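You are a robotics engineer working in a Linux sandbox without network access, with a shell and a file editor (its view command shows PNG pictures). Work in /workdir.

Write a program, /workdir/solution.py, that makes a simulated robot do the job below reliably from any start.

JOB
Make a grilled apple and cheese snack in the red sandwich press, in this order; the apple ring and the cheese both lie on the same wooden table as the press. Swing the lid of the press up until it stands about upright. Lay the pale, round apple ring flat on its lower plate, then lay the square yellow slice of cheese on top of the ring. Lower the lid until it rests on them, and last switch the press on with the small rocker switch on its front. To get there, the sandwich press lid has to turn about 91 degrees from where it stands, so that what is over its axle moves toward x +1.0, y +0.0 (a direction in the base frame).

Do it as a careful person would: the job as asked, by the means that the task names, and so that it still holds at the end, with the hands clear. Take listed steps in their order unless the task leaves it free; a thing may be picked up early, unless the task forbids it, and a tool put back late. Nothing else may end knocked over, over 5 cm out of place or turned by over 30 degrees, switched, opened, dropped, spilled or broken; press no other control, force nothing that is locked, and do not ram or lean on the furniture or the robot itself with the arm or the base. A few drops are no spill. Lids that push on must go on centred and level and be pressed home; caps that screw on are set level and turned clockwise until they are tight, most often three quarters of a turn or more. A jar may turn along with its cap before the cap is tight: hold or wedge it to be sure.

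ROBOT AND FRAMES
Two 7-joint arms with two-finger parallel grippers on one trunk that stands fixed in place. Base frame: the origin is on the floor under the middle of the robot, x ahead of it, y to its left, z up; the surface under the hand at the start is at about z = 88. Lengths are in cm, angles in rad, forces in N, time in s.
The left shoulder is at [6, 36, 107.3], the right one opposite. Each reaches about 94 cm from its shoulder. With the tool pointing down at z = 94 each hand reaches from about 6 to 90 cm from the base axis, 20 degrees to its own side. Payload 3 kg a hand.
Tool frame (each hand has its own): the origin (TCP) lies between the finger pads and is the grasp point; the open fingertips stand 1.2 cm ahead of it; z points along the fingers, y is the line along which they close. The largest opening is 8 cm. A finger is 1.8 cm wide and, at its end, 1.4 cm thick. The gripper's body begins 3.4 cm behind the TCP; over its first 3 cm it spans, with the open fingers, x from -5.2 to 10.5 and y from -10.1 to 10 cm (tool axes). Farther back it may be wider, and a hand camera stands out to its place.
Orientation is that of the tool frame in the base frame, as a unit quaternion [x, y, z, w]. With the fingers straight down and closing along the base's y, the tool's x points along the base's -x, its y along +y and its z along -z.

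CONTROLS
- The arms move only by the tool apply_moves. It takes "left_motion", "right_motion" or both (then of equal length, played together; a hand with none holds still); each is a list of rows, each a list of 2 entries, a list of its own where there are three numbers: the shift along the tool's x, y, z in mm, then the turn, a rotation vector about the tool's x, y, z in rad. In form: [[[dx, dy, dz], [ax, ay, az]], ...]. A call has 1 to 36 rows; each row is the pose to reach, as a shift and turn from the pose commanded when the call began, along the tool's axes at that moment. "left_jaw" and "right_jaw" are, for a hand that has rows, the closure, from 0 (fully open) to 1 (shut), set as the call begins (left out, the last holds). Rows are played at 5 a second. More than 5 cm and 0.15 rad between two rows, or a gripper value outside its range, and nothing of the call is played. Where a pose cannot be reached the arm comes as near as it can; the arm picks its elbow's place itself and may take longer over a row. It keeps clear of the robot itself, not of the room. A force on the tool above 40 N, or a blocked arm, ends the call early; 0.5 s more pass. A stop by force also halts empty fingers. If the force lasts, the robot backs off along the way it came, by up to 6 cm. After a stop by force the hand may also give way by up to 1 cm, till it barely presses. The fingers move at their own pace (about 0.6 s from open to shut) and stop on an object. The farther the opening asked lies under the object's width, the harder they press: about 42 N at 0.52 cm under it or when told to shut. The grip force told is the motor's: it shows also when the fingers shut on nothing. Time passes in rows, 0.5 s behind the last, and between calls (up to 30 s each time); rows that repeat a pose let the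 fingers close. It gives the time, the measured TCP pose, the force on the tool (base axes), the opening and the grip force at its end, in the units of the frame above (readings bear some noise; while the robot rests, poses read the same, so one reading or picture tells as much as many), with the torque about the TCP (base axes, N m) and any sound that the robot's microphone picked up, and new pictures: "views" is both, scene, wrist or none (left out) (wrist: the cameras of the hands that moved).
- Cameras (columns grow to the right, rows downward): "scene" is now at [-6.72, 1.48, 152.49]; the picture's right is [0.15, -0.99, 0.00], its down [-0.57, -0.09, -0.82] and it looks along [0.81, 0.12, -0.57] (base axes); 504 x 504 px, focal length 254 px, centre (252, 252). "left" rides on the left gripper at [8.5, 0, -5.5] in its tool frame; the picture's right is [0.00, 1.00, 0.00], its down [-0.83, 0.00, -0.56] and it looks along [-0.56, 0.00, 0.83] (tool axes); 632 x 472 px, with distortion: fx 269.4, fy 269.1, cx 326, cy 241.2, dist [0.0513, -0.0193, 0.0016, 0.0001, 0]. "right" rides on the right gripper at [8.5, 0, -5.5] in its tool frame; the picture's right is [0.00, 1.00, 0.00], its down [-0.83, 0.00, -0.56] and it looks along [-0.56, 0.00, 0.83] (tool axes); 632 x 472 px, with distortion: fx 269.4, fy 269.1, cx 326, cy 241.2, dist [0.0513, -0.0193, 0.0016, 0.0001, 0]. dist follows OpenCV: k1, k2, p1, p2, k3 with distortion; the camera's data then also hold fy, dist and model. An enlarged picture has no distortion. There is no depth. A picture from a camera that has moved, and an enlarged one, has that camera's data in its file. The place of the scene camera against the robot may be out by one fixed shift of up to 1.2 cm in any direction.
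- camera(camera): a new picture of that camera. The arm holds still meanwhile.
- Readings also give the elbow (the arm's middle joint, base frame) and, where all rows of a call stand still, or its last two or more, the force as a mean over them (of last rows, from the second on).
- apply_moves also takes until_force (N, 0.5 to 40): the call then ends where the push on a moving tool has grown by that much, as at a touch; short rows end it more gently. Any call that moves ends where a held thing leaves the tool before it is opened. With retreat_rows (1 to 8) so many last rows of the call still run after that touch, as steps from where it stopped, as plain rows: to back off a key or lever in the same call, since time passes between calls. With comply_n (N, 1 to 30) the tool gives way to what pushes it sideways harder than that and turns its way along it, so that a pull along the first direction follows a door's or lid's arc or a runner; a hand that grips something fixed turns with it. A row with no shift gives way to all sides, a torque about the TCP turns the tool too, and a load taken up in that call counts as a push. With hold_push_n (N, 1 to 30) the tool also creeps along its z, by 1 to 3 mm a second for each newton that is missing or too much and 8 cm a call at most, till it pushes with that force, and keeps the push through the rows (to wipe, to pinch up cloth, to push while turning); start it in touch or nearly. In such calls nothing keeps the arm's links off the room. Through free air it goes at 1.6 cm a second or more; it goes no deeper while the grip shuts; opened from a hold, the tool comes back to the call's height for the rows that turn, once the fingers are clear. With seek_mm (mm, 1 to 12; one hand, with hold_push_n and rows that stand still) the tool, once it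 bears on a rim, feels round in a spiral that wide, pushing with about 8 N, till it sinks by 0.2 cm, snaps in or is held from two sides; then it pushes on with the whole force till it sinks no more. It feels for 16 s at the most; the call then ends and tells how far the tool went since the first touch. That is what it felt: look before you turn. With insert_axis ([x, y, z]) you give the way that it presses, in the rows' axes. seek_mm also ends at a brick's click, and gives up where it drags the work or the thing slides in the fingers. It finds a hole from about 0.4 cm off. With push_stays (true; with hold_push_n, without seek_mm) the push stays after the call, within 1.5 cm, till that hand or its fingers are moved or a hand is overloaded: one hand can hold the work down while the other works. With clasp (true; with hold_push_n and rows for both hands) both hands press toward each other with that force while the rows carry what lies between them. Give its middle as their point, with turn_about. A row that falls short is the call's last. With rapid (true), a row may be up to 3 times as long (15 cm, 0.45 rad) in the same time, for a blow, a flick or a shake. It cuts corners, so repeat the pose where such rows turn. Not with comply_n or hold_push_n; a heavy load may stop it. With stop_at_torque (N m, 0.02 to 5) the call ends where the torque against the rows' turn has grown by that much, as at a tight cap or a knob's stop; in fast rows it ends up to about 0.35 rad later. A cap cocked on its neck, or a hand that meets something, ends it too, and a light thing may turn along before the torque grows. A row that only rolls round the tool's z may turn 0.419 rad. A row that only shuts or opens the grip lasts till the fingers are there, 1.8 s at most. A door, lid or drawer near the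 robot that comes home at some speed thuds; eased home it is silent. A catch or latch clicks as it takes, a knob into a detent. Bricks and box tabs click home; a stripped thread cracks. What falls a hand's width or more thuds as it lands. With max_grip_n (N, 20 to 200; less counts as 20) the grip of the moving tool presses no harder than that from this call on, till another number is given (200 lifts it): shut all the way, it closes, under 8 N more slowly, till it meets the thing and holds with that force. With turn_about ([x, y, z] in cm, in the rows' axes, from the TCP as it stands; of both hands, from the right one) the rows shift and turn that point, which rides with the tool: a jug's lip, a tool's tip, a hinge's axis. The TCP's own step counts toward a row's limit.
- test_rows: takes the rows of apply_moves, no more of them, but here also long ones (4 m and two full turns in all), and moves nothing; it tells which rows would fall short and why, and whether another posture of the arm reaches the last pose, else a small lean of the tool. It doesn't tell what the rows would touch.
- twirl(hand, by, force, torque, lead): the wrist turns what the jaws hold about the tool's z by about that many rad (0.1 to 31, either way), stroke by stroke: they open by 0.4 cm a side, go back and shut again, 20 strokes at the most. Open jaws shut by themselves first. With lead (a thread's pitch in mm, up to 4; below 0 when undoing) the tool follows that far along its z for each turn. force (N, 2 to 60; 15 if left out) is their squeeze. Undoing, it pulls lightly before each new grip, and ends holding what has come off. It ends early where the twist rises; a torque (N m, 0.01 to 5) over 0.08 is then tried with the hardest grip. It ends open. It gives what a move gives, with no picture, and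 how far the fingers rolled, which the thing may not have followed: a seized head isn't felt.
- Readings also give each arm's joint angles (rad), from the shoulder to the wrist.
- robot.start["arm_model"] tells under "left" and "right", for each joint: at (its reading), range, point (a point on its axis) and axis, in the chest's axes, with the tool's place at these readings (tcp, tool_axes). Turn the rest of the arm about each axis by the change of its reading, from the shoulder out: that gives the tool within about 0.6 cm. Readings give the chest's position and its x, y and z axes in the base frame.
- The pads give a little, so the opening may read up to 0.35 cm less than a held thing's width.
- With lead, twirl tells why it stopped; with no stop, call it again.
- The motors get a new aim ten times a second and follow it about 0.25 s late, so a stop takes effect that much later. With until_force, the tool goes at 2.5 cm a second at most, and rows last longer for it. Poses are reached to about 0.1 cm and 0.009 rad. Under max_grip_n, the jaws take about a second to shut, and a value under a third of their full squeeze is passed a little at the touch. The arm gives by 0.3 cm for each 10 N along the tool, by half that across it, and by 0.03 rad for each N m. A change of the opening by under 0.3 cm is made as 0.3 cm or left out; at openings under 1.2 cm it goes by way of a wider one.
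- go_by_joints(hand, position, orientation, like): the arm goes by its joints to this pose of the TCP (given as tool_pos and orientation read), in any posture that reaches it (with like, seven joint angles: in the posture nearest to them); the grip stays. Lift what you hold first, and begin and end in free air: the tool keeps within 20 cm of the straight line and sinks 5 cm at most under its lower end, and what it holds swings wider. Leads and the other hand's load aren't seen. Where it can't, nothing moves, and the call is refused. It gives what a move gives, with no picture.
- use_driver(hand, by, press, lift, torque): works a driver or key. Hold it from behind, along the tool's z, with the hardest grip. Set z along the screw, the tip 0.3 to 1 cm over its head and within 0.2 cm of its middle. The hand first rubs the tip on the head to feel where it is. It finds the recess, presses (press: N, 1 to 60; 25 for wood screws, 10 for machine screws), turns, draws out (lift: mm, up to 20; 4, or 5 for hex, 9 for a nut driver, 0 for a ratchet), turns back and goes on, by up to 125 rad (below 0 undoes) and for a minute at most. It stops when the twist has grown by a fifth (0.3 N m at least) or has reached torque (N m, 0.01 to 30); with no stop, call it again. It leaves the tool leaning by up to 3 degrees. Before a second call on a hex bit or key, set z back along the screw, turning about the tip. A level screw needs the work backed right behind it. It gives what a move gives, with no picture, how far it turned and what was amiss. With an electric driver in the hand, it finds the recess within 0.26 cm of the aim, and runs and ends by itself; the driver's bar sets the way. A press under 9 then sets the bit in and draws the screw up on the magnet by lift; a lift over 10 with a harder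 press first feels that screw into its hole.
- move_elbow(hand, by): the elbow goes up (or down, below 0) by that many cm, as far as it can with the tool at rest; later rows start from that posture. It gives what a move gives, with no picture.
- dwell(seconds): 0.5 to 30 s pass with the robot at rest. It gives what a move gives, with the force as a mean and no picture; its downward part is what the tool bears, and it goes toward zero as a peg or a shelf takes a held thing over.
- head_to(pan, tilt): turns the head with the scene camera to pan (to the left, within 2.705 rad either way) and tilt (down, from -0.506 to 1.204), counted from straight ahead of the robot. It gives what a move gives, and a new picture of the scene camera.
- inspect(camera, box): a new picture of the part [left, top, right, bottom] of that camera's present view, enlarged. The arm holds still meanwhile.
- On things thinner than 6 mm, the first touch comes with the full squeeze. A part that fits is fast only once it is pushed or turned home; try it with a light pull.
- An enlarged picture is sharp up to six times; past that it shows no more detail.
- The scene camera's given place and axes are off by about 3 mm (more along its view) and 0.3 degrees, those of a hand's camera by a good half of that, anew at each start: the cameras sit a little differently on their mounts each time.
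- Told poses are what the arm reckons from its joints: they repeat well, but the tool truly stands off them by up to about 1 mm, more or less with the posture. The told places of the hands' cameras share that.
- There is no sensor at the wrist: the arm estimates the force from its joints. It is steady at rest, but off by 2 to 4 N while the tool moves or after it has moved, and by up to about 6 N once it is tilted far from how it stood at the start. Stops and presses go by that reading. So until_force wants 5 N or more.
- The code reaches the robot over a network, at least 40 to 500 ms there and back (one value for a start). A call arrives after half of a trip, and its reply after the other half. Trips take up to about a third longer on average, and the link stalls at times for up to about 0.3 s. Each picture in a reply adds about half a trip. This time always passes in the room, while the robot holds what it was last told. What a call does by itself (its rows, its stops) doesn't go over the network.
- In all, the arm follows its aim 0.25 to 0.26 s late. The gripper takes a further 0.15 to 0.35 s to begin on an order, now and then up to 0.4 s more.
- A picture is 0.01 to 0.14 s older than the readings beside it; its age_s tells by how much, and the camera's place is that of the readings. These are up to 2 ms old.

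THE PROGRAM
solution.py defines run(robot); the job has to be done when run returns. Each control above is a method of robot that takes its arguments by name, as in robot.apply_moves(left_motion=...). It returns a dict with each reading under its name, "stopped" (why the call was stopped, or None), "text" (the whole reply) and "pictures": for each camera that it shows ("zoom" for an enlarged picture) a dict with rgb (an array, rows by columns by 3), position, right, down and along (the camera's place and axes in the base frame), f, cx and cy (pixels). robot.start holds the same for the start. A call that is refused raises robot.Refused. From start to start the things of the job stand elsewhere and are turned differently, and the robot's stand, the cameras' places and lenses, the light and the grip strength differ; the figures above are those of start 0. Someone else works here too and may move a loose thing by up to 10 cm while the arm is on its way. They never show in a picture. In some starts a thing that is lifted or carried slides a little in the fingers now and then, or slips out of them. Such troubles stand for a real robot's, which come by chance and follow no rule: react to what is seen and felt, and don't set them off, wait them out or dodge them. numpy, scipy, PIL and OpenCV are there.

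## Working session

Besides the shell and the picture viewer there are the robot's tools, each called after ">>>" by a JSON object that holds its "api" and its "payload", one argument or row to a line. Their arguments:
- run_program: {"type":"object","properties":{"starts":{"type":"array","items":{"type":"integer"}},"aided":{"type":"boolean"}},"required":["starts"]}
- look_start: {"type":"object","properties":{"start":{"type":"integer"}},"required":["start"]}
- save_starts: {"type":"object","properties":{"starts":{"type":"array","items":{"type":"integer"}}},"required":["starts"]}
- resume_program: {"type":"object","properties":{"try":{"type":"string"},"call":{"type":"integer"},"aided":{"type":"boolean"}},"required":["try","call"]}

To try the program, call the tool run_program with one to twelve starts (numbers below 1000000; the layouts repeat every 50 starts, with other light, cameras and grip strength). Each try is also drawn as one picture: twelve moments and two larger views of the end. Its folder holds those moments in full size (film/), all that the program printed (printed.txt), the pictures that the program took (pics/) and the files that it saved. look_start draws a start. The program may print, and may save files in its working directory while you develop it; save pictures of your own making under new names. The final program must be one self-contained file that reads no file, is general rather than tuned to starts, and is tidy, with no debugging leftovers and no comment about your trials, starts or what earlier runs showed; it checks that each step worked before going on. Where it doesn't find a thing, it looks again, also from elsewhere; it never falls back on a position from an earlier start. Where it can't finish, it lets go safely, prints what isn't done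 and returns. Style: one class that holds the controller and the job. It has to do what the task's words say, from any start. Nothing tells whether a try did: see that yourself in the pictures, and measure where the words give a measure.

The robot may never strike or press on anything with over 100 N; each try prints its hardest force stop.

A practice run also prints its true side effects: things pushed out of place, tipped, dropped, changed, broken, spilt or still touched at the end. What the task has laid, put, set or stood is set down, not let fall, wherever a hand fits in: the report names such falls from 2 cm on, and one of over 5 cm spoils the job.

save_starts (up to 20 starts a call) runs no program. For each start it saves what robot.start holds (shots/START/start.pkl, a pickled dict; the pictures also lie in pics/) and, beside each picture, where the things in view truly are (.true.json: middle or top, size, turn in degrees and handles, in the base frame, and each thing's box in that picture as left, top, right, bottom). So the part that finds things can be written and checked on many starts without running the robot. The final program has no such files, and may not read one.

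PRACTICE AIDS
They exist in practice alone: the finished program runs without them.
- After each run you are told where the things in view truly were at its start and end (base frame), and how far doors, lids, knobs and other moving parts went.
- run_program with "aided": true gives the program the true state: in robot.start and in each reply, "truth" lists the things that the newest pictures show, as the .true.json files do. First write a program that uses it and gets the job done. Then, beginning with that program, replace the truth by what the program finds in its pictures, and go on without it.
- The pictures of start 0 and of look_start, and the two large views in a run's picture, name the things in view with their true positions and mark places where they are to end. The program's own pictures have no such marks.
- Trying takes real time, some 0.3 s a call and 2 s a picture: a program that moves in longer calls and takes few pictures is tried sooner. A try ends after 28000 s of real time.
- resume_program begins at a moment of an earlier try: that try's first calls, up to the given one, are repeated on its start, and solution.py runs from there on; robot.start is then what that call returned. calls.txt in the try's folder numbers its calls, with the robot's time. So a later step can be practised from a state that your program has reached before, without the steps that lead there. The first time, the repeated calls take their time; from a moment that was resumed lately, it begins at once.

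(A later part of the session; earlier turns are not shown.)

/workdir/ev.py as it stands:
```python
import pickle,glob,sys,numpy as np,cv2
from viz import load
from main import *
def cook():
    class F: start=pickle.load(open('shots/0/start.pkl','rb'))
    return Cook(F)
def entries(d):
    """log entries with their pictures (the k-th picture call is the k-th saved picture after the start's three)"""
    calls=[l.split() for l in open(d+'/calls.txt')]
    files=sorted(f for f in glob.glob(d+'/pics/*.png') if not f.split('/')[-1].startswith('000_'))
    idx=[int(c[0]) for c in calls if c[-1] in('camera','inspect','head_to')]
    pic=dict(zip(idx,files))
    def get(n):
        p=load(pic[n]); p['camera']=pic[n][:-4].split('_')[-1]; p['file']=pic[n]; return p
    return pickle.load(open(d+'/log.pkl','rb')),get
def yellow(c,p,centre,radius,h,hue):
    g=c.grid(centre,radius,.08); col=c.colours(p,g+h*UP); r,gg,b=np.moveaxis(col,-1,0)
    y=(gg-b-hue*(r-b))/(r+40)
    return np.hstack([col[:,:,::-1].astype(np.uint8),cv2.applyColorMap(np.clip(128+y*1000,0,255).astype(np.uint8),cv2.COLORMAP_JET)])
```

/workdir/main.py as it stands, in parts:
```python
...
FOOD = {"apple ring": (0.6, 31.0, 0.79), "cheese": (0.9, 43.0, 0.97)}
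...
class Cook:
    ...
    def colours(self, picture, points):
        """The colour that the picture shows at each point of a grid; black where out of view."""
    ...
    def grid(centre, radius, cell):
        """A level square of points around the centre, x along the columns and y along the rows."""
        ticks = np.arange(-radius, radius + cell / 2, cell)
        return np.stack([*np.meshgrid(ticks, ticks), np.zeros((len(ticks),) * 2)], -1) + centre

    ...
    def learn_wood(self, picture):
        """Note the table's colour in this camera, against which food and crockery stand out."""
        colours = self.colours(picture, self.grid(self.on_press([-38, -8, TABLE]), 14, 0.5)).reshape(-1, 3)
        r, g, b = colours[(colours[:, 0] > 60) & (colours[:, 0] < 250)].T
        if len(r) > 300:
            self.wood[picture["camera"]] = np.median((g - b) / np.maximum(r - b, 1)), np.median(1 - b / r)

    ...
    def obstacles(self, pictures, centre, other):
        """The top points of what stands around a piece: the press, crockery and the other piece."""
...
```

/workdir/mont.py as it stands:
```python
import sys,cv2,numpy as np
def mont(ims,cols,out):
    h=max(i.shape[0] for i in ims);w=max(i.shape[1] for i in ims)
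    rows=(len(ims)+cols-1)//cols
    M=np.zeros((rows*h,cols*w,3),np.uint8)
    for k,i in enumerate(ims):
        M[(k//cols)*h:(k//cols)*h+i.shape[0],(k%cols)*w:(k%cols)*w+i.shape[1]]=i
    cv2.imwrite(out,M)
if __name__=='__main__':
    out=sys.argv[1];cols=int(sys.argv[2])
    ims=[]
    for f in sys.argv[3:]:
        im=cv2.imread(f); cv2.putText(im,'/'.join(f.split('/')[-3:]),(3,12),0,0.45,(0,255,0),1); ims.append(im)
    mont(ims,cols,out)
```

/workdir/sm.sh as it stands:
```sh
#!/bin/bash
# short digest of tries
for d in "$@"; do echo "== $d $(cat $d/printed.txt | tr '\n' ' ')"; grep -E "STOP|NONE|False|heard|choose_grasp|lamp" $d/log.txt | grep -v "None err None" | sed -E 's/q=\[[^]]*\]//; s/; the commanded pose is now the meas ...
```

>>> {"api": "run_program", "payload": {
  "starts": [1,4,9,11,20,21],
  "aided": true
}}

```text
start 1: the program ran to its end; ended at 243 s after 113 calls; force stops 0; side effects: apple ring was let fall 2 cm into its place; picture: runs/010_start1/film.png
truly, at the start (base frame, cm): sandwich press lid middle [60.3, 0.0, 97.3], turned to -0.0 degrees (shut 0.0, open 100.0); apple ring middle [25.2, -7.6, 88.3], turned 100.0 degrees; raclette cheese middle [38.4, -8.9, 88.4], turned -7.0 degrees; sandwich press switch middle [48.9, -11.0, 90.8], turned to -7.0 degrees (shut -7.0, open 7.0)
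truly, at the end (base frame, cm): sandwich press lid middle [60.4, 0.0, 98.0], turned to 3.1 degrees (shut 0.0, open 100.0); sandwich press switch middle [48.9, -11.0, 90.7], turned to 7.0 degrees (shut -7.0, open 7.0); nut mill crank middle [56.6, -42.0, 102.5], turned to 0.0 degrees (shut 0.0, open 360.0); white egg middle [34.0, -23.0, 94.2], turned -91.0 degrees; white egg middle [27.0, -23.0, 94.2], turned -91.0 degrees; baking bowl middle [35.0, -42.0, 91.0], turned 144.0 degrees; chilled dough ball middle [35.6, 41.9, 89.6], turned -91.0 degrees; chilled dough ball middle [30.1, 41.9, 89.6], turned -91.0 degrees; wafer iron dial middle [49.8, 39.5, 92.2], turned to 0.0 degrees (shut 0.0, open 60.0); chilled dough ball middle [35.6, 47.7, 89.6], turned -91.0 degrees; chilled dough ball middle [30.1, 47.7, 89.6], turned -91.0 degrees; egg cup middle [34.0, -23.0, 90.2], turned -90.0 degrees; wafer iron lid middle [62.1, 44.0, 98.5], turned to -0.0 degrees (shut 0.0, open 100.0); egg cup middle [27.0, -23.0, 90.2], turned -90.0 degrees; dough tray middle [33.0, 48.0, 89.0], turned -90.0 degrees; chilled dough ball middle [35.6, 53.5, 89.6], turned -91.0 degrees
truly, parts that move: sandwich press lid turns from 0 (shut) to 100 (open) degrees: -0 at the start, -0 to 100 on the way, 3.1 at the end; sandwich press switch turns from -7 (shut) to 7 (open) degrees: -7 at the start, -7 to 7 on the way, 7 at the end; wafer iron dial turns from 0 (shut) to 60 (open) degrees: 0 at the start, 0 to 0 on the way, 0 at the end; wafer iron lid turns from 0 (shut) to 100 (open) degrees: -0 at the start, -0 to -0 on the way, -0 at the end; nut mill crank turns from 0 (shut) to 360 (open) degrees: 0 at the start, 0 to 0 on the way, 0 at the end; top tin drawer slides from 0 (shut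) to 410 (open) mm: 0 at the start, 0 to 0 on the way, 0 at the end; middle tin drawer slides from 0 (shut) to 410 (open) mm: 0 at the start, 0 to 0 on the way, 0 at the end
The snack is in the press and the press is on.

start 4: the program ran to its end; ended at 183 s after 78 calls; force stops 0; side effects: none; picture: runs/010_start4/film.png
truly, at the start (base frame, cm): sandwich press lid middle [60.3, 0.0, 97.3], turned to -0.0 degrees (shut 0.0, open 100.0); apple ring middle [23.7, 2.0, 88.3], turned -169.0 degrees; raclette cheese middle [40.7, -0.1, 88.4], turned -44.0 degrees; sandwich press switch middle [48.9, -11.0, 90.8], turned to -7.0 degrees (shut -7.0, open 7.0); nut mill crank middle [56.6, -42.0, 102.5], turned to 0.0 degrees (shut 0.0, open 360.0)
truly, at the end (base frame, cm): sandwich press lid middle [60.4, 0.0, 98.1], turned to 3.1 degrees (shut 0.0, open 100.0); sandwich press switch middle [48.9, -11.0, 90.7], turned to 7.0 degrees (shut -7.0, open 7.0); nut mill crank middle [56.6, -42.0, 102.5], turned to 0.0 degrees (shut 0.0, open 360.0); white egg middle [34.0, -23.0, 94.2], turned -91.0 degrees; white egg middle [27.0, -23.0, 94.2], turned -91.0 degrees; baking bowl middle [35.0, -42.0, 91.0], turned 144.0 degrees; chilled dough ball middle [35.6, 41.9, 89.6], turned -91.0 degrees; chilled dough ball middle [30.1, 41.9, 89.6], turned -91.0 degrees; wafer iron dial middle [49.8, 39.5, 92.2], turned to 0.0 degrees (shut 0.0, open 60.0); chilled dough ball middle [35.6, 47.7, 89.6], turned -91.0 degrees; chilled dough ball middle [30.1, 47.7, 89.6], turned -91.0 degrees; egg cup middle [34.0, -23.0, 90.2], turned -90.0 degrees; wafer iron lid middle [62.1, 44.0, 98.5], turned to -0.0 degrees (shut 0.0, open 100.0); egg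 cup middle [27.0, -23.0, 90.2], turned -90.0 degrees; dough tray middle [33.0, 48.0, 89.0], turned -90.0 degrees; chilled dough ball middle [35.6, 53.5, 89.6], turned -91.0 degrees
truly, parts that move: sandwich press lid turns from 0 (shut) to 100 (open) degrees: -0 at the start, -0 to 100 on the way, 3.1 at the end; sandwich press switch turns from -7 (shut) to 7 (open) degrees: -7 at the start, -7 to 7 on the way, 7 at the end; nut mill crank turns from 0 (shut) to 360 (open) degrees: 0 at the start, 0 to 0 on the way, 0 at the end; wafer iron dial turns from 0 (shut) to 60 (open) degrees: 0 at the start, 0 to 0 on the way, 0 at the end; wafer iron lid turns from 0 (shut) to 100 (open) degrees: -0 at the start, -0 to -0 on the way, -0 at the end; top tin drawer slides from 0 (shut) to 410 (open) mm: 0 at the start, 0 to 0 on the way, 0 at the end; middle tin drawer slides from 0 (shut) to 410 (open) mm: 0 at the start, 0 to 0 on the way, 0 at the end
The snack is in the press and the press is on.

start 9: the program ran to its end; ended at 209 s after 85 calls; force stops 0; side effects: none; picture: runs/010_start9/film.png
truly, at the start (base frame, cm): sandwich press lid middle [65.3, -5.0, 97.3], turned to -0.0 degrees (shut 0.0, open 100.0); apple ring middle [47.1, -25.5, 88.3], turned -167.0 degrees; raclette cheese middle [48.5, -6.8, 88.4], turned 61.0 degrees; sandwich press switch middle [53.9, -16.0, 90.8], turned to -7.0 degrees (shut -7.0, open 7.0)
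truly, at the end (base frame, cm): sandwich press lid middle [65.5, -5.0, 98.0], turned to 3.1 degrees (shut 0.0, open 100.0); sandwich press switch middle [54.0, -16.0, 90.7], turned to 7.0 degrees (shut -7.0, open 7.0); white egg middle [32.0, -28.0, 94.2], turned -91.0 degrees; white egg middle [39.0, -28.0, 94.2], turned -91.0 degrees; chilled dough ball middle [35.1, 36.9, 89.6], turned -91.0 degrees; nut mill crank middle [61.6, -47.0, 102.5], turned to 0.0 degrees (shut 0.0, open 360.0); chilled dough ball middle [40.6, 36.9, 89.6], turned -91.0 degrees; chilled dough ball middle [35.1, 42.7, 89.6], turned -91.0 degrees; egg cup middle [32.0, -28.0, 90.2], turned -90.0 degrees; chilled dough ball middle [40.6, 42.7, 89.6], turned -91.0 degrees; baking bowl middle [40.0, -47.0, 91.0], turned 144.0 degrees; egg cup middle [39.0, -28.0, 90.2], turned -90.0 degrees; chilled dough ball middle [35.1, 48.5, 89.6], turned -91.0 degrees; dough tray middle [38.0, 43.0, 89.0], turned -90.0 degrees; chilled dough ball middle [40.6, 48.5, 89.6], turned -91.0 degrees; wafer iron dial middle [54.8, 34.5, 92.2], turned to 0.0 degrees (shut 0.0, open 60.0)
truly, parts that move: sandwich press lid turns from 0 (shut) to 100 (open) degrees: -0 at the start, -0 to 100 on the way, 3.1 at the end; sandwich press switch turns from -7 (shut) to 7 (open) degrees: -7 at the start, -7 to 7 on the way, 7 at the end; wafer iron dial turns from 0 (shut) to 60 (open) degrees: 0 at the start, 0 to 0 on the way, 0 at the end; nut mill crank turns from 0 (shut) to 360 (open) degrees: 0 at the start, 0 to 0 on the way, 0 at the end; top tin drawer slides from 0 (shut) to 410 (open) mm: 0 at the start, 0 to 0 on the way, 0 at the end; middle tin drawer slides from 0 (shut) to 410 (open) mm: 0 at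 the start, 0 to 0 on the way, 0 at the end
The snack is in the press and the press is on.

start 11: the program ran to its end; ended at 227 s after 108 calls; force stops 0; side effects: none; picture: runs/010_start11/film.png
truly, at the start (base frame, cm): sandwich press lid middle [65.3, 0.0, 97.3], turned to -0.0 degrees (shut 0.0, open 100.0); apple ring middle [31.3, -7.3, 88.3], turned 79.0 degrees; raclette cheese middle [48.3, -6.2, 88.4], turned -126.0 degrees; sandwich press switch middle [53.9, -11.0, 90.8], turned to -7.0 degrees (shut -7.0, open 7.0)
truly, at the end (base frame, cm): sandwich press lid middle [65.4, 0.0, 98.0], turned to 3.0 degrees (shut 0.0, open 100.0); sandwich press switch middle [53.9, -11.0, 90.7], turned to 7.0 degrees (shut -7.0, open 7.0); white egg middle [32.0, -23.0, 94.2], turned -91.0 degrees; white egg middle [39.0, -23.0, 94.2], turned -91.0 degrees; nut mill crank middle [61.6, -42.0, 102.5], turned to 0.0 degrees (shut 0.0, open 360.0); baking bowl middle [40.0, -42.0, 91.0], turned 144.0 degrees; chilled dough ball middle [35.1, 41.9, 89.6], turned -91.0 degrees; chilled dough ball middle [40.6, 41.9, 89.6], turned -91.0 degrees; chilled dough ball middle [35.1, 47.7, 89.6], turned -91.0 degrees; egg cup middle [32.0, -23.0, 90.2], turned -90.0 degrees; chilled dough ball middle [40.6, 47.7, 89.6], turned -91.0 degrees; egg cup middle [39.0, -23.0, 90.2], turned -90.0 degrees; wafer iron dial middle [54.8, 39.5, 92.2], turned to 0.0 degrees (shut 0.0, open 60.0); dough tray middle [38.0, 48.0, 89.0], turned -90.0 degrees; chilled dough ball middle [35.1, 53.5, 89.6], turned -91.0 degrees; chilled dough ball middle [40.6, 53.5, 89.6], turned -91.0 degrees
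truly, parts that move: sandwich press lid turns from 0 (shut) to 100 (open) degrees: -0 at the start, -0 to 100 on the way, 3 at the end; sandwich press switch turns from -7 (shut) to 7 (open) degrees: -7 at the start, -7 to 7 on the way, 7 at the end; wafer iron dial turns from 0 (shut) to 60 (open) degrees: 0 at the start, 0 to 0 on the way, 0 at the end; nut mill crank turns from 0 (shut) to 360 (open) degrees: 0 at the start, 0 to 0 on the way, 0 at the end; top tin drawer slides from 0 (shut) to 410 (open) mm: 0 at the start, 0 to 0 on the way, 0 at the end; middle tin drawer slides from 0 (shut) to 410 (open) mm: 0 at the start, 0 to 0 on the way, 0 at the end
The snack is in the press and the press is on.

start 20: the program ran to its end; ended at 177 s after 87 calls; force stops 0; side effects: none; picture: runs/010_start20/film.png
truly, at the start (base frame, cm): sandwich press lid middle [65.3, 10.0, 97.3], turned to -0.0 degrees (shut 0.0, open 100.0); apple ring middle [47.8, -16.3, 88.3], turned -46.0 degrees; raclette cheese middle [38.3, 11.5, 88.4], turned 47.0 degrees; sandwich press switch middle [53.9, -1.0, 90.8], turned to -7.0 degrees (shut -7.0, open 7.0); nut mill crank middle [61.6, -32.0, 102.5], turned to 0.0 degrees (shut 0.0, open 360.0)
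truly, at the end (base frame, cm): sandwich press lid middle [65.5, 10.0, 98.0], turned to 3.0 degrees (shut 0.0, open 100.0); sandwich press switch middle [54.0, -1.0, 90.7], turned to 7.0 degrees (shut -7.0, open 7.0); nut mill crank middle [61.6, -32.0, 102.5], turned to 0.0 degrees (shut 0.0, open 360.0); baking bowl middle [40.0, -32.0, 91.0], turned 144.0 degrees; wafer plate middle [37.0, 28.0, 89.2], turned -90.0 degrees; white egg middle [32.0, -13.0, 94.2], turned -91.0 degrees; white egg middle [39.0, -13.0, 94.2], turned -91.0 degrees; chilled dough ball middle [35.1, 51.9, 89.6], turned -91.0 degrees; chilled dough ball middle [40.6, 51.9, 89.6], turned -91.0 degrees
truly, parts that move: sandwich press lid turns from 0 (shut) to 100 (open) degrees: -0 at the start, -0 to 100 on the way, 3 at the end; sandwich press switch turns from -7 (shut) to 7 (open) degrees: -7 at the start, -7 to 7 on the way, 7 at the end; nut mill crank turns from 0 (shut) to 360 (open) degrees: 0 at the start, 0 to 0 on the way, 0 at the end; wafer iron dial turns from 0 (shut) to 60 (open) degrees: 0 at the start, 0 to 0 on the way, 0 at the end; top tin drawer slides from 0 (shut) to 410 (open) mm: 0 at the start, 0 to 0 on the way, 0 at the end; middle tin drawer slides from 0 (shut) to 410 (open) mm: 0 at the start, 0 to 0 on the way, 0 at the end
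The snack is in the press and the press is on.

start 21: the program ran to its end; ended at 208 s after 85 calls; force stops 0; side effects: none; picture: runs/010_start21/film.png
truly, at the start (base frame, cm): sandwich press lid middle [70.3, 0.0, 97.3], turned to -0.0 degrees (shut 0.0, open 100.0); apple ring middle [48.5, -8.2, 88.3], turned -121.0 degrees; raclette cheese middle [35.1, -2.6, 88.4], turned 77.0 degrees; sandwich press switch middle [58.9, -11.0, 90.8], turned to -7.0 degrees (shut -7.0, open 7.0)
truly, at the end (base frame, cm): sandwich press lid middle [70.4, 0.0, 97.8], turned to 2.2 degrees (shut 0.0, open 100.0); sandwich press switch middle [58.9, -11.0, 90.7], turned to 7.0 degrees (shut -7.0, open 7.0); white egg middle [37.0, -23.0, 94.2], turned -91.0 degrees; white egg middle [44.0, -23.0, 94.2], turned -91.0 degrees; chilled dough ball middle [40.1, 41.9, 89.6], turned -91.0 degrees; baking bowl middle [45.0, -42.0, 91.0], turned 144.0 degrees; chilled dough ball middle [45.6, 41.9, 89.6], turned -91.0 degrees; chilled dough ball middle [40.1, 47.7, 89.6], turned -91.0 degrees; egg cup middle [37.0, -23.0, 90.2], turned -90.0 degrees; nut mill crank middle [66.6, -42.0, 102.5], turned to 0.0 degrees (shut 0.0, open 360.0); chilled dough ball middle [45.6, 47.7, 89.6], turned -91.0 degrees; egg cup middle [44.0, -23.0, 90.2], turned -90.0 degrees; dough tray middle [43.0, 48.0, 89.0], turned -90.0 degrees; chilled dough ball middle [40.1, 53.5, 89.6], turned -91.0 degrees
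truly, parts that move: sandwich press lid turns from 0 (shut) to 100 (open) degrees: -0 at the start, -0 to 100 on the way, 2.2 at the end; sandwich press switch turns from -7 (shut) to 7 (open) degrees: -7 at the start, -7 to 7 on the way, 7 at the end; nut mill crank turns from 0 (shut) to 360 (open) degrees: 0 at the start, 0 to 0 on the way, 0 at the end; wafer iron dial turns from 0 (shut) to 60 (open) degrees: 0 at the start, 0 to 0 on the way, 0 at the end; top tin drawer slides from 0 (shut) to 410 (open) mm: 0 at the start, 0 to 0 on the way, 0 at the end; wafer iron lid turns from 0 (shut) to 100 (open) degrees: -0 at the start, -0 to -0 on the way, -0 at the end; middle tin drawer slides from 0 (shut) to 410 (open) mm: 0 at the start, 0 to 0 on the way, 0 at the end
The snack is in the press and the press is on.
```

```bash
cd /workdir; ./sm.sh runs/010_*; echo; grep -vE "fit_press" runs/010_start21/log.txt | sed -n '12,48p' | sed -E 's/q=\[[^]]*\]//' | cut -c1-170
```

```text
== runs/010_start1 The snack is in the press and the press is on. 
   > choose_grasp [-60.0, 0.0] room 2.00 n=204 
   > choose_grasp [-60.0, 0.0] room 2.00 n=204 
   > choose_grasp [-60.0, 0.0] room 2.00 n=200 
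   > choose_grasp [-50.0, 0.0] room 2.00 n=200 
#43 t=84 l n=7 [25.35, -7.64, 89.35] F[0.0, -0.8, 1.7] w=5.61 g=24.0  STOP stopped in row 3 (left hand): the held thing left the tool 
   > spot apple ring left r8 NONE true [25.3, -7.6, 88.3] 
   > choose_grasp [-50.0, 0.0] room 2.00 n=203 
   > choose_grasp [-50.0, 0.0] room 2.00 n=203 
   > choose_grasp [-7.13, 0.0] room 2.00 n=332 
   > choose_grasp [-6.71, 0.0] room 2.00 n=332 
   > spot cheese left r8 NONE true [42.6, -3.1, 88.4] 
   > choose_grasp [-7.43, 0.0] room 2.00 n=825 
   > choose_grasp [-7.28, 0.0] room 2.00 n=825 
#109 t=229 l n=11 [47.53, -15.71, 91.49] F[-10.9, 2.1, -0.4] w=8.0 g=0.1   heard: click
   > lamp_lit True [127.61, 2.63] true 7.0 
== runs/010_start11 The snack is in the press and the press is on. 
   > choose_grasp [-30.0, 0.0] room 2.00 n=84 
   > choose_grasp [-30.0, 0.0] room 2.00 n=84 
#31 t=56 l n=7 [31.35, -7.38, 89.32] F[1.1, 1.4, -0.9] w=5.6 g=22.5  STOP stopped in row 3 (left hand): the held thing left the tool 
   > spot apple ring left r8 NONE true [31.3, -7.4, 88.3] 
   > choose_grasp [-30.0, 0.0] room 2.00 n=91 
   > choose_grasp [-30.0, 0.0] room 2.00 n=91 
#46 t=85 l n=7 [31.38, -7.43, 89.3] F[-0.3, 0.3, -0.5] w=5.62 g=23.3  STOP stopped in row 4 (left hand): the held thing left the tool 
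   > spot apple ring left r8 NONE true [31.2, -7.4, 88.3] 
   > choose_grasp [30.0, 0.0] room 2.00 n=88 
   > choose_grasp [30.0, 0.0] room 2.00 n=88 
#61 t=114 l n=7 [31.24, -7.31, 89.4] F[-0.5, 0.6, -0.8] w=5.74 g=27.7  STOP stopped in row 5 (left hand): the held thing left the tool 
   > choose_grasp [-29.03, 1.8] room 2.00 n=726 
   > choose_grasp [-28.36, 1.8] room 2.00 n=726 
#104 t=214 l n=11 [52.64, -15.43, 91.44] F[-6.3, 1.7, -2.8] w=7.96 g=0.3   heard: click
   > lamp_lit True [195.77, 5.66] true 7.0 
== runs/010_start20 The snack is in the press and the press is on. 
   > spot cheese left r42 NONE true [38.3, 11.5, 88.4] 
   > choose_grasp [-60.0, 0.0] room 1.81 n=438 
   > choose_grasp [-60.0, 0.0] room 2.00 n=438 
   > spot cheese left r42 NONE true [38.3, 11.5, 88.4] 
   > choose_grasp [-38.0, -1.8] room 0.06 n=416 
   > choose_grasp [-36.36, -1.8] room -0.01 n=416 
   > spot cheese left r8 NONE true [46.2, 10.8, 88.4] 
   > choose_grasp [-32.0, 0.0] room 2.00 n=945 
   > choose_grasp [-30.78, 0.0] room 2.00 n=945 
#83 t=164 l n=11 [52.46, -5.36, 91.4] F[-14.0, 3.2, -1.8] w=8.01 g=0.0   heard: click
   > lamp_lit True [213.54, 7.24] true 7.0 
== runs/010_start21 The snack is in the press and the press is on. 
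   > spot apple ring left r42 NONE true [48.5, -8.2, 88.3] 
   > choose_grasp [10.0, 0.0] room 2.00 n=476 
   > choose_grasp [10.0, 0.0] room 2.00 n=476 
   > choose_grasp [77.47, 0.0] room 2.00 n=173 
   > choose_grasp [77.07, 0.0] room 2.00 n=173 
#49 t=104 r n=7 [71.44, -0.59, 96.28] F[0.1, -0.5, -0.7] w=6.42 g=16.9  STOP stopped in row 6 (right hand): the force on the tool changed by as much as was asked; the commanded pose now lies
   > lamp_lit False [12.89, 10.87] true -7.0 
#81 t=194 l n=12 [57.67, -15.95, 91.77] F[-14.5, -2.4, 2.8] w=7.98 g=0.2   heard: click
   > lamp_lit True [234.78, 10.23] true 7.0 
== runs/010_start4 The snack is in the press and the press is on. 
   > choose_grasp [-40.0, 0.0] room -0.41 n=606 
   > choose_grasp [50.0, 0.0] room -0.25 n=606 
   > choose_grasp [-42.71, 1.0] room 2.00 n=833 
   > choose_grasp [-36.15, 0.0] room 2.00 n=833 
#74 t=168 l n=11 [47.36, -15.35, 91.47] F[-10.6, -1.2, -4.9] w=7.98 g=0.1   heard: click
   > lamp_lit True [214.34, 7.06] true 7.0 
== runs/010_start9 The snack is in the press and the press is on. 
   > choose_grasp [60.0, 0.0] room 2.00 n=331 
   > choose_grasp [60.0, 0.0] room 2.00 n=331 
   > choose_grasp [-27.9, 1.8] room 2.00 n=975 
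   > choose_grasp [-21.3, 1.0] room 2.00 n=975 
   > lamp_lit False [8.84, 7.64] true -6.9 
#81 t=194 l n=12 [52.44, -20.43, 91.39] F[-13.6, 0.5, -1.9] w=7.99 g=0.0   heard: click
   > lamp_lit True [215.13, 7.32] true 7.0 

   > spot apple ring left r42 NONE true [48.5, -8.2, 88.3] (0.1s)
   > spot apple ring right r42 [49.05, -8.07, 88.0] e=0.18 h=0.65 err [0.55, 0.13, 0.0] dyaw -14 (0.0s)
   > spot cheese left r42 [35.31, -2.86, 88.0] e=0.70 h=1.00 err [0.21, -0.26, 0.05] dyaw -1 (0.1s)
   > choose_grasp [10.0, 0.0] room 2.00 n=476 (0.0s)
#25 t=50 r n=17 [49.09, -8.06, 100.31] F[-0.6, 0.1, -0.5] w=8.02 g=0.0   
   > spot apple ring right r8 [48.77, -8.55, 88.0] e=0.15 h=0.70 err [0.27, -0.35, 0.0] dyaw 31 (0.0s)
   > choose_grasp [10.0, 0.0] room 2.00 n=476 (0.0s)
#27 t=51 r n=1 [48.82, -8.52, 100.29] F[-0.2, 1.3, -1.5] w=8.02 g=0.0   
#28 t=56 r n=11 [48.77, -8.5, 92.37] F[-0.1, 0.6, 1.8] w=8.02 g=0.0   
   > spot apple ring right r8 [48.91, -8.89, 88.0] e=0.84 h=0.60 err [0.41, -0.69, 0.0] dyaw 39 (0.0s)
#30 t=58 r n=6 [48.97, -8.79, 89.7] F[1.0, 0.5, 8.0] w=8.02 g=0.1   
#31 t=62 r n=7 [48.88, -8.86, 89.37] F[0.4, 0.3, 0.4] w=6.16 g=9.2   
#32 t=66 r n=19 [71.29, -0.11, 96.78] F[0.4, -0.7, -0.6] w=6.16 g=9.3   
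#33 t=68 r n=6 [71.36, -0.05, 95.27] F[0.8, -0.4, -0.2] w=6.16 g=9.1   
#34 t=70 r n=7 [71.36, -0.05, 95.26] F[0.9, -0.4, -0.3] w=8.02 g=0.1   
#35 t=73 r n=7 [71.37, -0.0, 104.26] F[-0.4, 0.4, 0.1] w=8.02 g=0.2   
   > spot apple ring right r8 [71.4, -0.59, 93.8] e=0.14 h=0.71 err [0.2, -0.39, 0.0] dyaw 40 (0.0s)
#37 t=78 r n=19 [33.93, -35.81, 130.22] F[-0.7, 0.0, -1.2] w=8.02 g=0.1   
   > spot cheese left r42 [35.34, -2.8, 88.0] e=0.48 h=0.99 err [0.24, -0.2, 0.05] dyaw 0 (0.1s)
   > spot apple ring left r12 [71.78, -0.73, 93.8] e=0.76 h=0.82 err [0.58, -0.53, -0.0] dyaw -5 (0.0s)
   > choose_grasp [77.47, 0.0] room 2.00 n=173 (0.0s)
#41 t=84 r n=20 [35.41, -2.64, 100.5] F[-0.8, -0.5, -0.6] w=8.02 g=0.0   
   > spot cheese right r8 [35.34, -2.47, 88.0] e=0.24 h=0.98 err [0.24, 0.13, 0.05] dyaw 0 (0.0s)
   > choose_grasp [77.07, 0.0] room 2.00 n=173 (0.0s)
#43 t=86 r n=1 [35.41, -2.35, 100.51] F[-0.7, -1.5, -0.7] w=8.02 g=0.1   
#44 t=90 r n=11 [35.33, -2.32, 92.54] F[0.5, -0.1, 0.3] w=8.02 g=0.0   
   > spot cheese right r8 [35.34, -2.31, 88.0] e=0.19 h=0.99 err [0.24, 0.29, 0.05] dyaw -0 (0.0s)
#46 t=93 r n=6 [35.33, -2.16, 89.51] F[-1.0, -1.5, 0.1] w=8.02 g=0.0   
#47 t=96 r n=7 [35.33, -2.16, 89.52] F[-1.2, -1.6, 0.2] w=6.46 g=15.9   
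#48 t=102 r n=26 [71.44, -0.63, 97.84] F[-1.1, -0.9, -2.2] w=6.42 g=16.2   
#49 t=104 r n=7 [71.44, -0.59, 96.28] F[0.1, -0.5, -0.7] w=6.42 g=16.9  STOP stopped in row 6 (right hand): the force on the tool changed by as much as was asked; the com
#50 t=106 r n=7 [71.44, -0.59, 96.28] F[0.4, -0.3, -0.5] w=8.02 g=0.1   
#51 t=108 r n=7 [71.43, -0.59, 105.32] F[0.6, 0.4, -1.6] w=8.02 g=0.1   
   > spot cheese right r8 [71.28, -0.95, 94.4] e=0.27 h=0.99 err [0.28, -0.35, -0.05] dyaw 1 (0.0s)
#53 t=113 r n=19 [34.06, -36.02, 129.99] F[0.7, 0.4, -0.2] w=8.02 g=0.0   
#57 t=120 l n=21 [81.78, 5.29, 130.2] F[0.5, -0.5, 1.8] w=4.26 g=0.1   
#59 t=122 l n=2 [87.89, 5.28, 126.6] F[0.6, 0.5, 2.6] w=4.26 g=0.1   
```

```bash
cd /workdir; for s in 1 11; do echo == $s; grep -vE "fit_press|choose" runs/010_start$s/log.txt | sed -n '12,58p' | sed -E 's/q=\[[^]]*\]//; s/; the commanded pose is now the measured one//; s/\([0-9.]+s\)//' | cut -c1-160; done
```

```text
== 1
   > spot apple ring left r42 [25.03, -8.02, 88.0] e=0.34 h=0.70 err [-0.17, -0.42, 0.0] dyaw -10 
   > spot cheese left r42 [38.36, -9.41, 88.0] e=0.48 h=1.00 err [-0.04, -0.51, 0.05] dyaw -1 
#25 t=48 l n=22 [25.01, -8.04, 100.3] F[1.2, 1.9, -1.4] w=7.98 g=0.0   
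   > spot apple ring left r8 [25.23, -7.58, 88.0] e=0.23 h=0.57 err [0.03, 0.02, 0.0] dyaw -10 
#27 t=48 l n=1 [25.28, -7.6, 100.33] F[-1.4, 1.4, -1.2] w=7.98 g=0.1   
#28 t=53 l n=11 [25.21, -7.64, 92.38] F[-1.4, 1.4, 0.7] w=7.98 g=0.0   
   > spot apple ring left r8 [25.34, -7.61, 88.0] e=0.19 h=0.26 err [0.14, -0.01, 0.0] dyaw 27 
#30 t=55 l n=6 [25.29, -7.63, 89.35] F[-1.3, 3.0, 2.0] w=7.98 g=0.0   
#31 t=58 l n=7 [25.29, -7.63, 89.35] F[-1.3, 2.9, 2.0] w=6.03 g=2.2   
#32 t=61 l n=7 [25.29, -7.63, 89.35] F[-1.2, 3.0, 2.0] w=8.0 g=0.0   
#33 t=66 l n=23 [33.98, 36.07, 130.0] F[0.1, 2.0, -0.5] w=8.0 g=0.1   
   > spot apple ring left r42 [25.02, -8.02, 88.0] e=0.39 h=0.68 err [-0.28, -0.42, 0.0] dyaw -9 
   > spot cheese left r42 [38.41, -9.32, 88.0] e=0.39 h=0.99 err [0.01, -0.42, 0.05] dyaw -0 
#37 t=73 l n=22 [25.0, -8.04, 100.32] F[0.8, 0.8, 0.8] w=8.0 g=0.0   
   > spot apple ring left r8 [25.3, -7.58, 88.0] e=0.23 h=0.57 err [-0.0, 0.02, 0.0] dyaw -9 
#39 t=74 l n=2 [25.3, -7.57, 100.32] F[0.0, -0.4, 0.8] w=8.0 g=0.1   
#40 t=79 l n=11 [25.31, -7.62, 92.32] F[-0.9, 0.5, -0.9] w=8.0 g=0.1   
   > spot apple ring left r8 [25.38, -7.62, 88.0] e=0.15 h=0.45 err [0.08, -0.02, 0.0] dyaw -9 
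#42 t=81 l n=6 [25.36, -7.64, 89.35] F[0.2, -1.0, 1.1] w=8.0 g=0.1   
#43 t=84 l n=7 [25.35, -7.64, 89.35] F[0.0, -0.8, 1.7] w=5.61 g=24.0  STOP stopped in row 3 (left hand): the held thing left the tool 
#44 t=89 l n=25 [60.86, 0.12, 97.2] F[-1.0, 1.4, 0.8] w=5.98 g=0.0   
#45 t=91 l n=7 [60.85, 0.12, 97.21] F[-0.9, 1.4, 0.8] w=7.98 g=0.1   
#46 t=93 l n=7 [60.89, 0.07, 106.21] F[-1.1, 4.1, -0.6] w=7.98 g=0.0   
   > spot apple ring left r8 NONE true [25.3, -7.6, 88.3] 
#48 t=97 l n=16 [33.93, 36.05, 129.92] F[1.9, 1.3, -1.1] w=7.98 g=0.0   
   > spot apple ring left r42 [25.17, -7.98, 88.0] e=0.66 h=0.69 err [-0.13, -0.38, 0.0] dyaw -9 
   > spot cheese left r42 [38.4, -9.37, 88.0] e=0.44 h=0.99 err [0.0, -0.47, 0.05] dyaw -0 
#52 t=104 l n=22 [25.13, -7.98, 100.38] F[-0.8, 2.2, -0.4] w=7.98 g=0.0   
   > spot apple ring left r8 [25.29, -7.54, 88.0] e=0.33 h=0.55 err [-0.01, 0.06, 0.0] dyaw -9 
#54 t=105 l n=1 [25.29, -7.52, 100.38] F[-0.6, 1.4, -0.1] w=7.98 g=0.1   
#55 t=109 l n=11 [25.28, -7.55, 92.32] F[-0.5, 1.1, 2.1] w=7.98 g=0.0   
   > spot apple ring left r8 [25.41, -7.62, 88.0] e=0.21 h=0.42 err [0.11, -0.02, 0.0] dyaw -9 
#57 t=112 l n=6 [25.37, -7.57, 89.32] F[0.5, 1.0, 0.6] w=7.98 g=0.1   
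#58 t=115 l n=7 [25.36, -7.6, 89.33] F[-0.4, 1.7, -0.1] w=6.05 g=2.8   
#59 t=120 l n=25 [60.87, 0.02, 97.24] F[-1.8, 1.4, 1.1] w=6.05 g=2.1   
#60 t=123 l n=7 [60.87, 0.02, 97.24] F[-1.8, 1.4, 1.2] w=8.0 g=0.1   
#61 t=125 l n=7 [60.88, 0.07, 106.24] F[-1.1, 2.3, 1.2] w=8.0 g=0.1   
   > spot apple ring left r8 [60.8, 0.07, 93.8] e=0.37 h=0.68 err [0.0, 0.07, -0.0] dyaw 31 
#63 t=129 l n=16 [33.98, 35.99, 129.94] F[-0.1, 0.0, -1.0] w=8.0 g=0.1   
   > spot cheese left r42 [38.38, -9.26, 88.0] e=0.47 h=0.99 err [-0.02, -0.36, 0.05] dyaw -0 
   > spot apple ring left r12 [60.94, -0.43, 93.8] e=0.39 h=0.67 err [0.14, -0.43, 0.0] dyaw -25 
#67 t=135 l n=20 [38.37, -9.31, 100.31] F[-0.7, 3.4, 0.8] w=8.0 g=0.1   
   > spot cheese left r8 [38.44, -8.81, 88.0] e=0.17 h=0.99 err [0.04, 0.09, 0.05] dyaw 0 
#69 t=136 l n=1 [38.38, -8.78, 100.29] F[-1.0, 2.8, -0.1] w=8.0 g=0.1   
#70 t=140 l n=11 [38.43, -8.84, 92.32] F[0.0, 0.4, 1.0] w=8.0 g=0.1   
   > spot cheese left r8 NONE true [42.6, -3.1, 88.4] 
#72 t=145 l n=20 [33.94, 35.98, 129.94] F[-0.8, 0.7, -0.6] w=8.0 g=0.1   
== 11
   > spot apple ring left r42 [31.13, -7.46, 88.0] e=0.39 h=0.74 err [-0.17, -0.16, 0.0] dyaw 11 
   > spot cheese left r42 [48.25, -6.32, 88.0] e=0.44 h=0.99 err [-0.05, -0.12, 0.05] dyaw -0 
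#25 t=47 l n=21 [31.09, -7.43, 100.36] F[1.7, 0.0, -0.4] w=8.0 g=0.1   
   > spot apple ring left r8 [31.29, -7.26, 88.0] e=0.20 h=0.58 err [-0.01, 0.04, 0.0] dyaw 11 
#27 t=48 l n=1 [31.25, -7.34, 100.34] F[0.2, 0.5, -0.2] w=8.0 g=0.1   
#28 t=52 l n=11 [31.2, -7.29, 92.35] F[0.7, 0.7, -1.1] w=8.0 g=0.0   
   > spot apple ring left r8 [31.41, -7.38, 88.0] e=0.14 h=0.35 err [0.11, -0.08, 0.0] dyaw 11 
#30 t=54 l n=6 [31.35, -7.37, 89.31] F[1.1, 1.4, -1.0] w=8.0 g=0.0   
#31 t=56 l n=7 [31.35, -7.38, 89.32] F[1.1, 1.4, -0.9] w=5.6 g=22.5  STOP stopped in row 3 (left hand): the held thing left the tool 
#32 t=61 l n=24 [65.89, 0.3, 97.23] F[0.5, 0.0, -0.8] w=6.02 g=0.2   
#33 t=64 l n=7 [65.89, 0.3, 97.23] F[0.6, 0.1, -0.7] w=8.0 g=0.0   
#34 t=66 l n=7 [65.87, 0.3, 106.24] F[0.0, 0.2, -0.8] w=8.0 g=0.1   
   > spot apple ring left r8 NONE true [31.3, -7.4, 88.3] 
#36 t=70 l n=17 [33.95, 35.94, 129.97] F[1.7, -0.8, -1.3] w=8.0 g=0.1   
   > spot apple ring left r42 [31.09, -7.71, 88.0] e=0.36 h=0.71 err [-0.21, -0.31, 0.0] dyaw 11 
   > spot cheese left r42 [48.22, -6.45, 88.0] e=0.44 h=0.99 err [-0.08, -0.25, 0.05] dyaw 0 
#40 t=76 l n=21 [31.08, -7.69, 100.37] F[0.4, 0.0, -1.0] w=8.0 g=0.1   
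   > spot apple ring left r8 [31.29, -7.39, 88.0] e=0.20 h=0.56 err [-0.01, 0.01, 0.0] dyaw 11 
#42 t=77 l n=1 [31.23, -7.35, 100.32] F[1.1, -0.1, -1.1] w=8.0 g=0.0   
#43 t=81 l n=11 [31.2, -7.39, 92.32] F[1.9, 0.2, -0.5] w=8.0 g=0.0   
   > spot apple ring left r8 [31.37, -7.43, 88.0] e=0.09 h=0.34 err [0.07, -0.03, 0.0] dyaw 11 
#45 t=83 l n=6 [31.38, -7.43, 89.3] F[-0.5, 0.0, -0.2] w=8.0 g=0.0   
#46 t=85 l n=7 [31.38, -7.43, 89.3] F[-0.3, 0.3, -0.5] w=5.62 g=23.3  STOP stopped in row 4 (left hand): the held thing left the tool 
#47 t=90 l n=24 [65.87, 0.38, 97.29] F[1.2, 0.9, 0.3] w=6.04 g=0.1   
#48 t=92 l n=7 [65.86, 0.37, 97.29] F[1.1, 0.9, 0.3] w=8.0 g=0.0   
#49 t=94 l n=7 [65.9, 0.39, 106.27] F[0.3, -0.1, -0.6] w=8.0 g=0.1   
   > spot apple ring left r8 NONE true [31.2, -7.4, 88.3] 
#51 t=98 l n=17 [33.97, 36.02, 129.94] F[1.0, -0.3, -1.0] w=8.0 g=0.0   
   > spot apple ring left r42 [31.12, -7.57, 88.0] e=0.39 h=0.73 err [-0.08, -0.17, -0.0] dyaw 11 
   > spot cheese left r42 [48.24, -6.23, 88.0] e=0.45 h=0.99 err [-0.06, -0.03, 0.05] dyaw 1 
#55 t=105 l n=21 [31.06, -7.56, 100.36] F[0.4, 0.0, -0.6] w=8.0 g=0.0   
   > spot apple ring left r8 [31.28, -7.33, 88.0] e=0.18 h=0.54 err [0.08, 0.07, -0.0] dyaw 11 
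#57 t=106 l n=1 [31.26, -7.3, 100.36] F[0.9, 0.1, -1.1] w=8.0 g=0.0   
#58 t=110 l n=11 [31.25, -7.28, 92.35] F[1.7, 0.5, -1.7] w=8.0 g=0.1   
   > spot apple ring left r8 [31.26, -7.34, 88.0] e=0.77 h=0.44 err [0.06, 0.06, -0.0] dyaw 29 
#60 t=112 l n=6 [31.24, -7.29, 89.4] F[2.0, 1.1, 0.5] w=8.0 g=0.1   
#61 t=114 l n=7 [31.24, -7.31, 89.4] F[-0.5, 0.6, -0.8] w=5.74 g=27.7  STOP stopped in row 5 (left hand): the held thing left the tool 
#62 t=120 l n=24 [65.93, 0.33, 97.21] F[1.0, 0.8, -0.6] w=5.74 g=27.9   
#63 t=121 l n=7 [65.92, 0.35, 95.17] F[0.7, 1.2, -0.2] w=5.74 g=27.7   
#64 t=124 l n=7 [65.92, 0.35, 95.17] F[0.7, 1.3, -0.2] w=8.0 g=0.0   
#65 t=126 l n=7 [65.88, 0.29, 104.26] F[1.4, 1.2, -1.5] w=8.0 g=0.0   
   > spot apple ring left r8 [65.54, 0.39, 93.8] e=0.24 h=0.65 err [0.04, 0.09, 0.0] dyaw 34 
#67 t=130 l n=18 [33.98, 35.91, 129.96] F[1.1, 0.9, -1.2] w=8.0 g=0.0   
   > spot cheese left r42 [48.35, -6.37, 88.0] e=0.48 h=0.99 err [0.05, -0.17, 0.05] dyaw -0 
   > spot apple ring left r12 [65.79, -0.01, 93.8] e=0.49 h=0.70 err [0.29, -0.31, -0.0] dyaw -17 
#71 t=136 l n=20 [46.73, -5.54, 100.32] F[1.4, -0.3, 0.6] w=8.0 g=0.0   
   > spot cheese left r8 [48.36, -6.2, 88.0] e=0.18 h=0.98 err [0.06, -0.0, 0.05] dyaw 1 
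```

```bash
cd /workdir; python3 - <<'EOF'
from ev import *
from mont import mont
c=cook(); ims=[]
for d,k in(('runs/010_start21',range(6)),('runs/010_start11',[7,8])):
  log,get=entries(d); E=[e for e in log if e[0]=='spot' and e[4]<10]
  for i in k:
    e=E[i]; p=get(e[1]); ims.append(cv2.resize(yellow(c,p,e[3],8,FOOD[e[2]][0],e[6][p['camera']][0]),None,fx=1.15,fy=1.15))
for d in('runs/010_start4','runs/010_start20'):
  log,get=entries(d); E=[e for e in log if e[0]=='spot' and e[4]==12]; n=E[0 if '4' in d[-1] else -3][1]
  F=[e for e in log if e[0]=='fit' and len(e[1])==2]
  f=F[3] if d[-1]=='4' else F[4]
  print(f)
  pics=[get(f[1][0]+k) for k in range(3)]; c.press=np.array(f[2],float)
  for p in pics: c.learn_wood(p)
  centre=np.array([23.7,2,88.]) if d[-1]=='4' else np.array([38.3,11.5,88.])
  o=c.obstacles(pics,centre,None)
  im=c.colours(pics[0],c.grid(centre,14,.12))[:,:,::-1].astype(np.uint8).copy()
  for x,y,z in o: cv2.circle(im,(int((x-centre[0]+14)/.12),int((y-centre[1]+14)/.12)),1,cv2.applyColorMap(np.uint8([[(z-88)*18]]),cv2.COLORMAP_JET)[0,0].tolist(),-1)
  ims.append(im); ims+= [cv2.resize(p['rgb'][:,:,::-1],(462,345)) for p in pics]
mont(ims,4,'v/a.png')
EOF
sed -n '/#59/,$p' runs/010_start21/log.txt | sed -E 's/q=\[[^]]*\]//' | cut -c1-150
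```

```text
('fit', [22, 23], [74.4, 0.0, np.float64(-0.0), 100.0])
('fit', [38, 39], [79.4, 10.0, np.float64(-0.0), 100.0])
#59 t=122 l n=2 [87.89, 5.28, 126.6] F[0.6, 0.5, 2.6] w=4.26 g=0.1   
#60 t=125 l n=9 [91.31, 5.38, 124.63] F[0.5, 0.0, 2.4] w=4.26 g=0.2   
#61 t=128 l n=7 [91.37, 5.37, 124.33] F[-2.3, 0.1, 3.0] w=2.17 g=17.9   
#62 t=130 l n=7 [91.33, 5.38, 124.62] F[-0.7, 0.3, 0.2] w=2.7 g=1.9   
#63 t=138 l n=36 [55.24, 5.57, 101.13] F[-3.2, 0.8, -0.5] w=2.74 g=2.8   
#64 t=143 l n=18 [54.78, 5.63, 96.95] F[0.4, -0.3, 3.0] w=3.65 g=0.1   
#65 t=145 l n=7 [54.77, 5.62, 96.94] F[0.5, -0.3, 3.0] w=4.45 g=0.1   
#66 t=147 l n=6 [48.39, 5.72, 105.93] F[1.1, -0.9, 0.0] w=4.45 g=0.0   
#67 t=151 l n=18 [33.94, 35.99, 130.03] F[0.3, -0.8, 1.3] w=8.02 g=0.0   
   > fit_press True ['l', 'r'] [84.88, 0.08, 0.33, 2.45] err [0.48, 0.08, 0.33, -0.55] q [0.29, 0.16, 1739.0] (0.8s)
#71 t=160 l n=32 [48.53, -14.45, 97.05] F[0.7, -0.5, 3.7] w=8.02 g=0.0   
   > fit_press True ['l'] [84.64, -0.27, -0.29, 2.76] err [0.24, -0.27, -0.29, -0.04] q [0.36, 0.25, 892.0] (0.2s)
#73 t=166 l n=12 [56.48, -15.64, 91.76] F[0.3, -0.3, 2.3] w=8.02 g=0.0   
#74 t=169 l n=11 [57.56, -15.97, 91.79] F[-11.4, -0.5, 3.1] w=7.98 g=0.2   
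#75 t=171 l n=9 [48.08, -14.4, 96.97] F[1.9, -0.7, 2.2] w=8.02 g=0.1   
#76 t=178 l n=30 [44.49, -8.56, 102.14] F[0.4, -1.1, 1.4] w=8.02 g=0.1   
   > fit_press True ['l'] [84.22, -0.04, -0.6, 2.52] err [-0.18, -0.04, -0.6, 0.02] q [0.36, 0.22, 826.0] (0.2s)
   > lamp_lit False [12.89, 10.87] true -7.0 (0.3s)
#78 t=185 l n=30 [47.63, -13.99, 97.03] F[1.9, -0.3, 1.7] w=8.02 g=0.0   
   > fit_press True ['l'] [84.63, -0.27, -0.35, 2.46] err [0.23, -0.27, -0.35, 0.06] q [0.31, 0.23, 905.0] (0.3s)
#80 t=191 l n=12 [56.5, -15.62, 91.72] F[-0.3, -0.7, 3.2] w=8.02 g=0.0   
#81 t=194 l n=12 [57.67, -15.95, 91.77] F[-14.5, -2.4, 2.8] w=7.98 g=0.2   heard: click
#82 t=196 l n=9 [48.08, -14.31, 97.01] F[1.5, -1.5, 1.3] w=8.02 g=0.0   
#83 t=203 l n=30 [44.52, -8.55, 102.17] F[0.2, -0.1, 1.5] w=8.02 g=0.0   
   > fit_press True ['l'] [84.21, 0.01, -0.53, 2.32] err [-0.19, 0.01, -0.53, 0.02] q [0.36, 0.19, 826.0] (0.2s)
   > lamp_lit True [234.78, 10.23] true 7.0 (0.3s)
#85 t=208 l n=17 [33.96, 36.01, 129.92] F[1.7, -0.7, 2.3] w=8.02 g=0.1   
```

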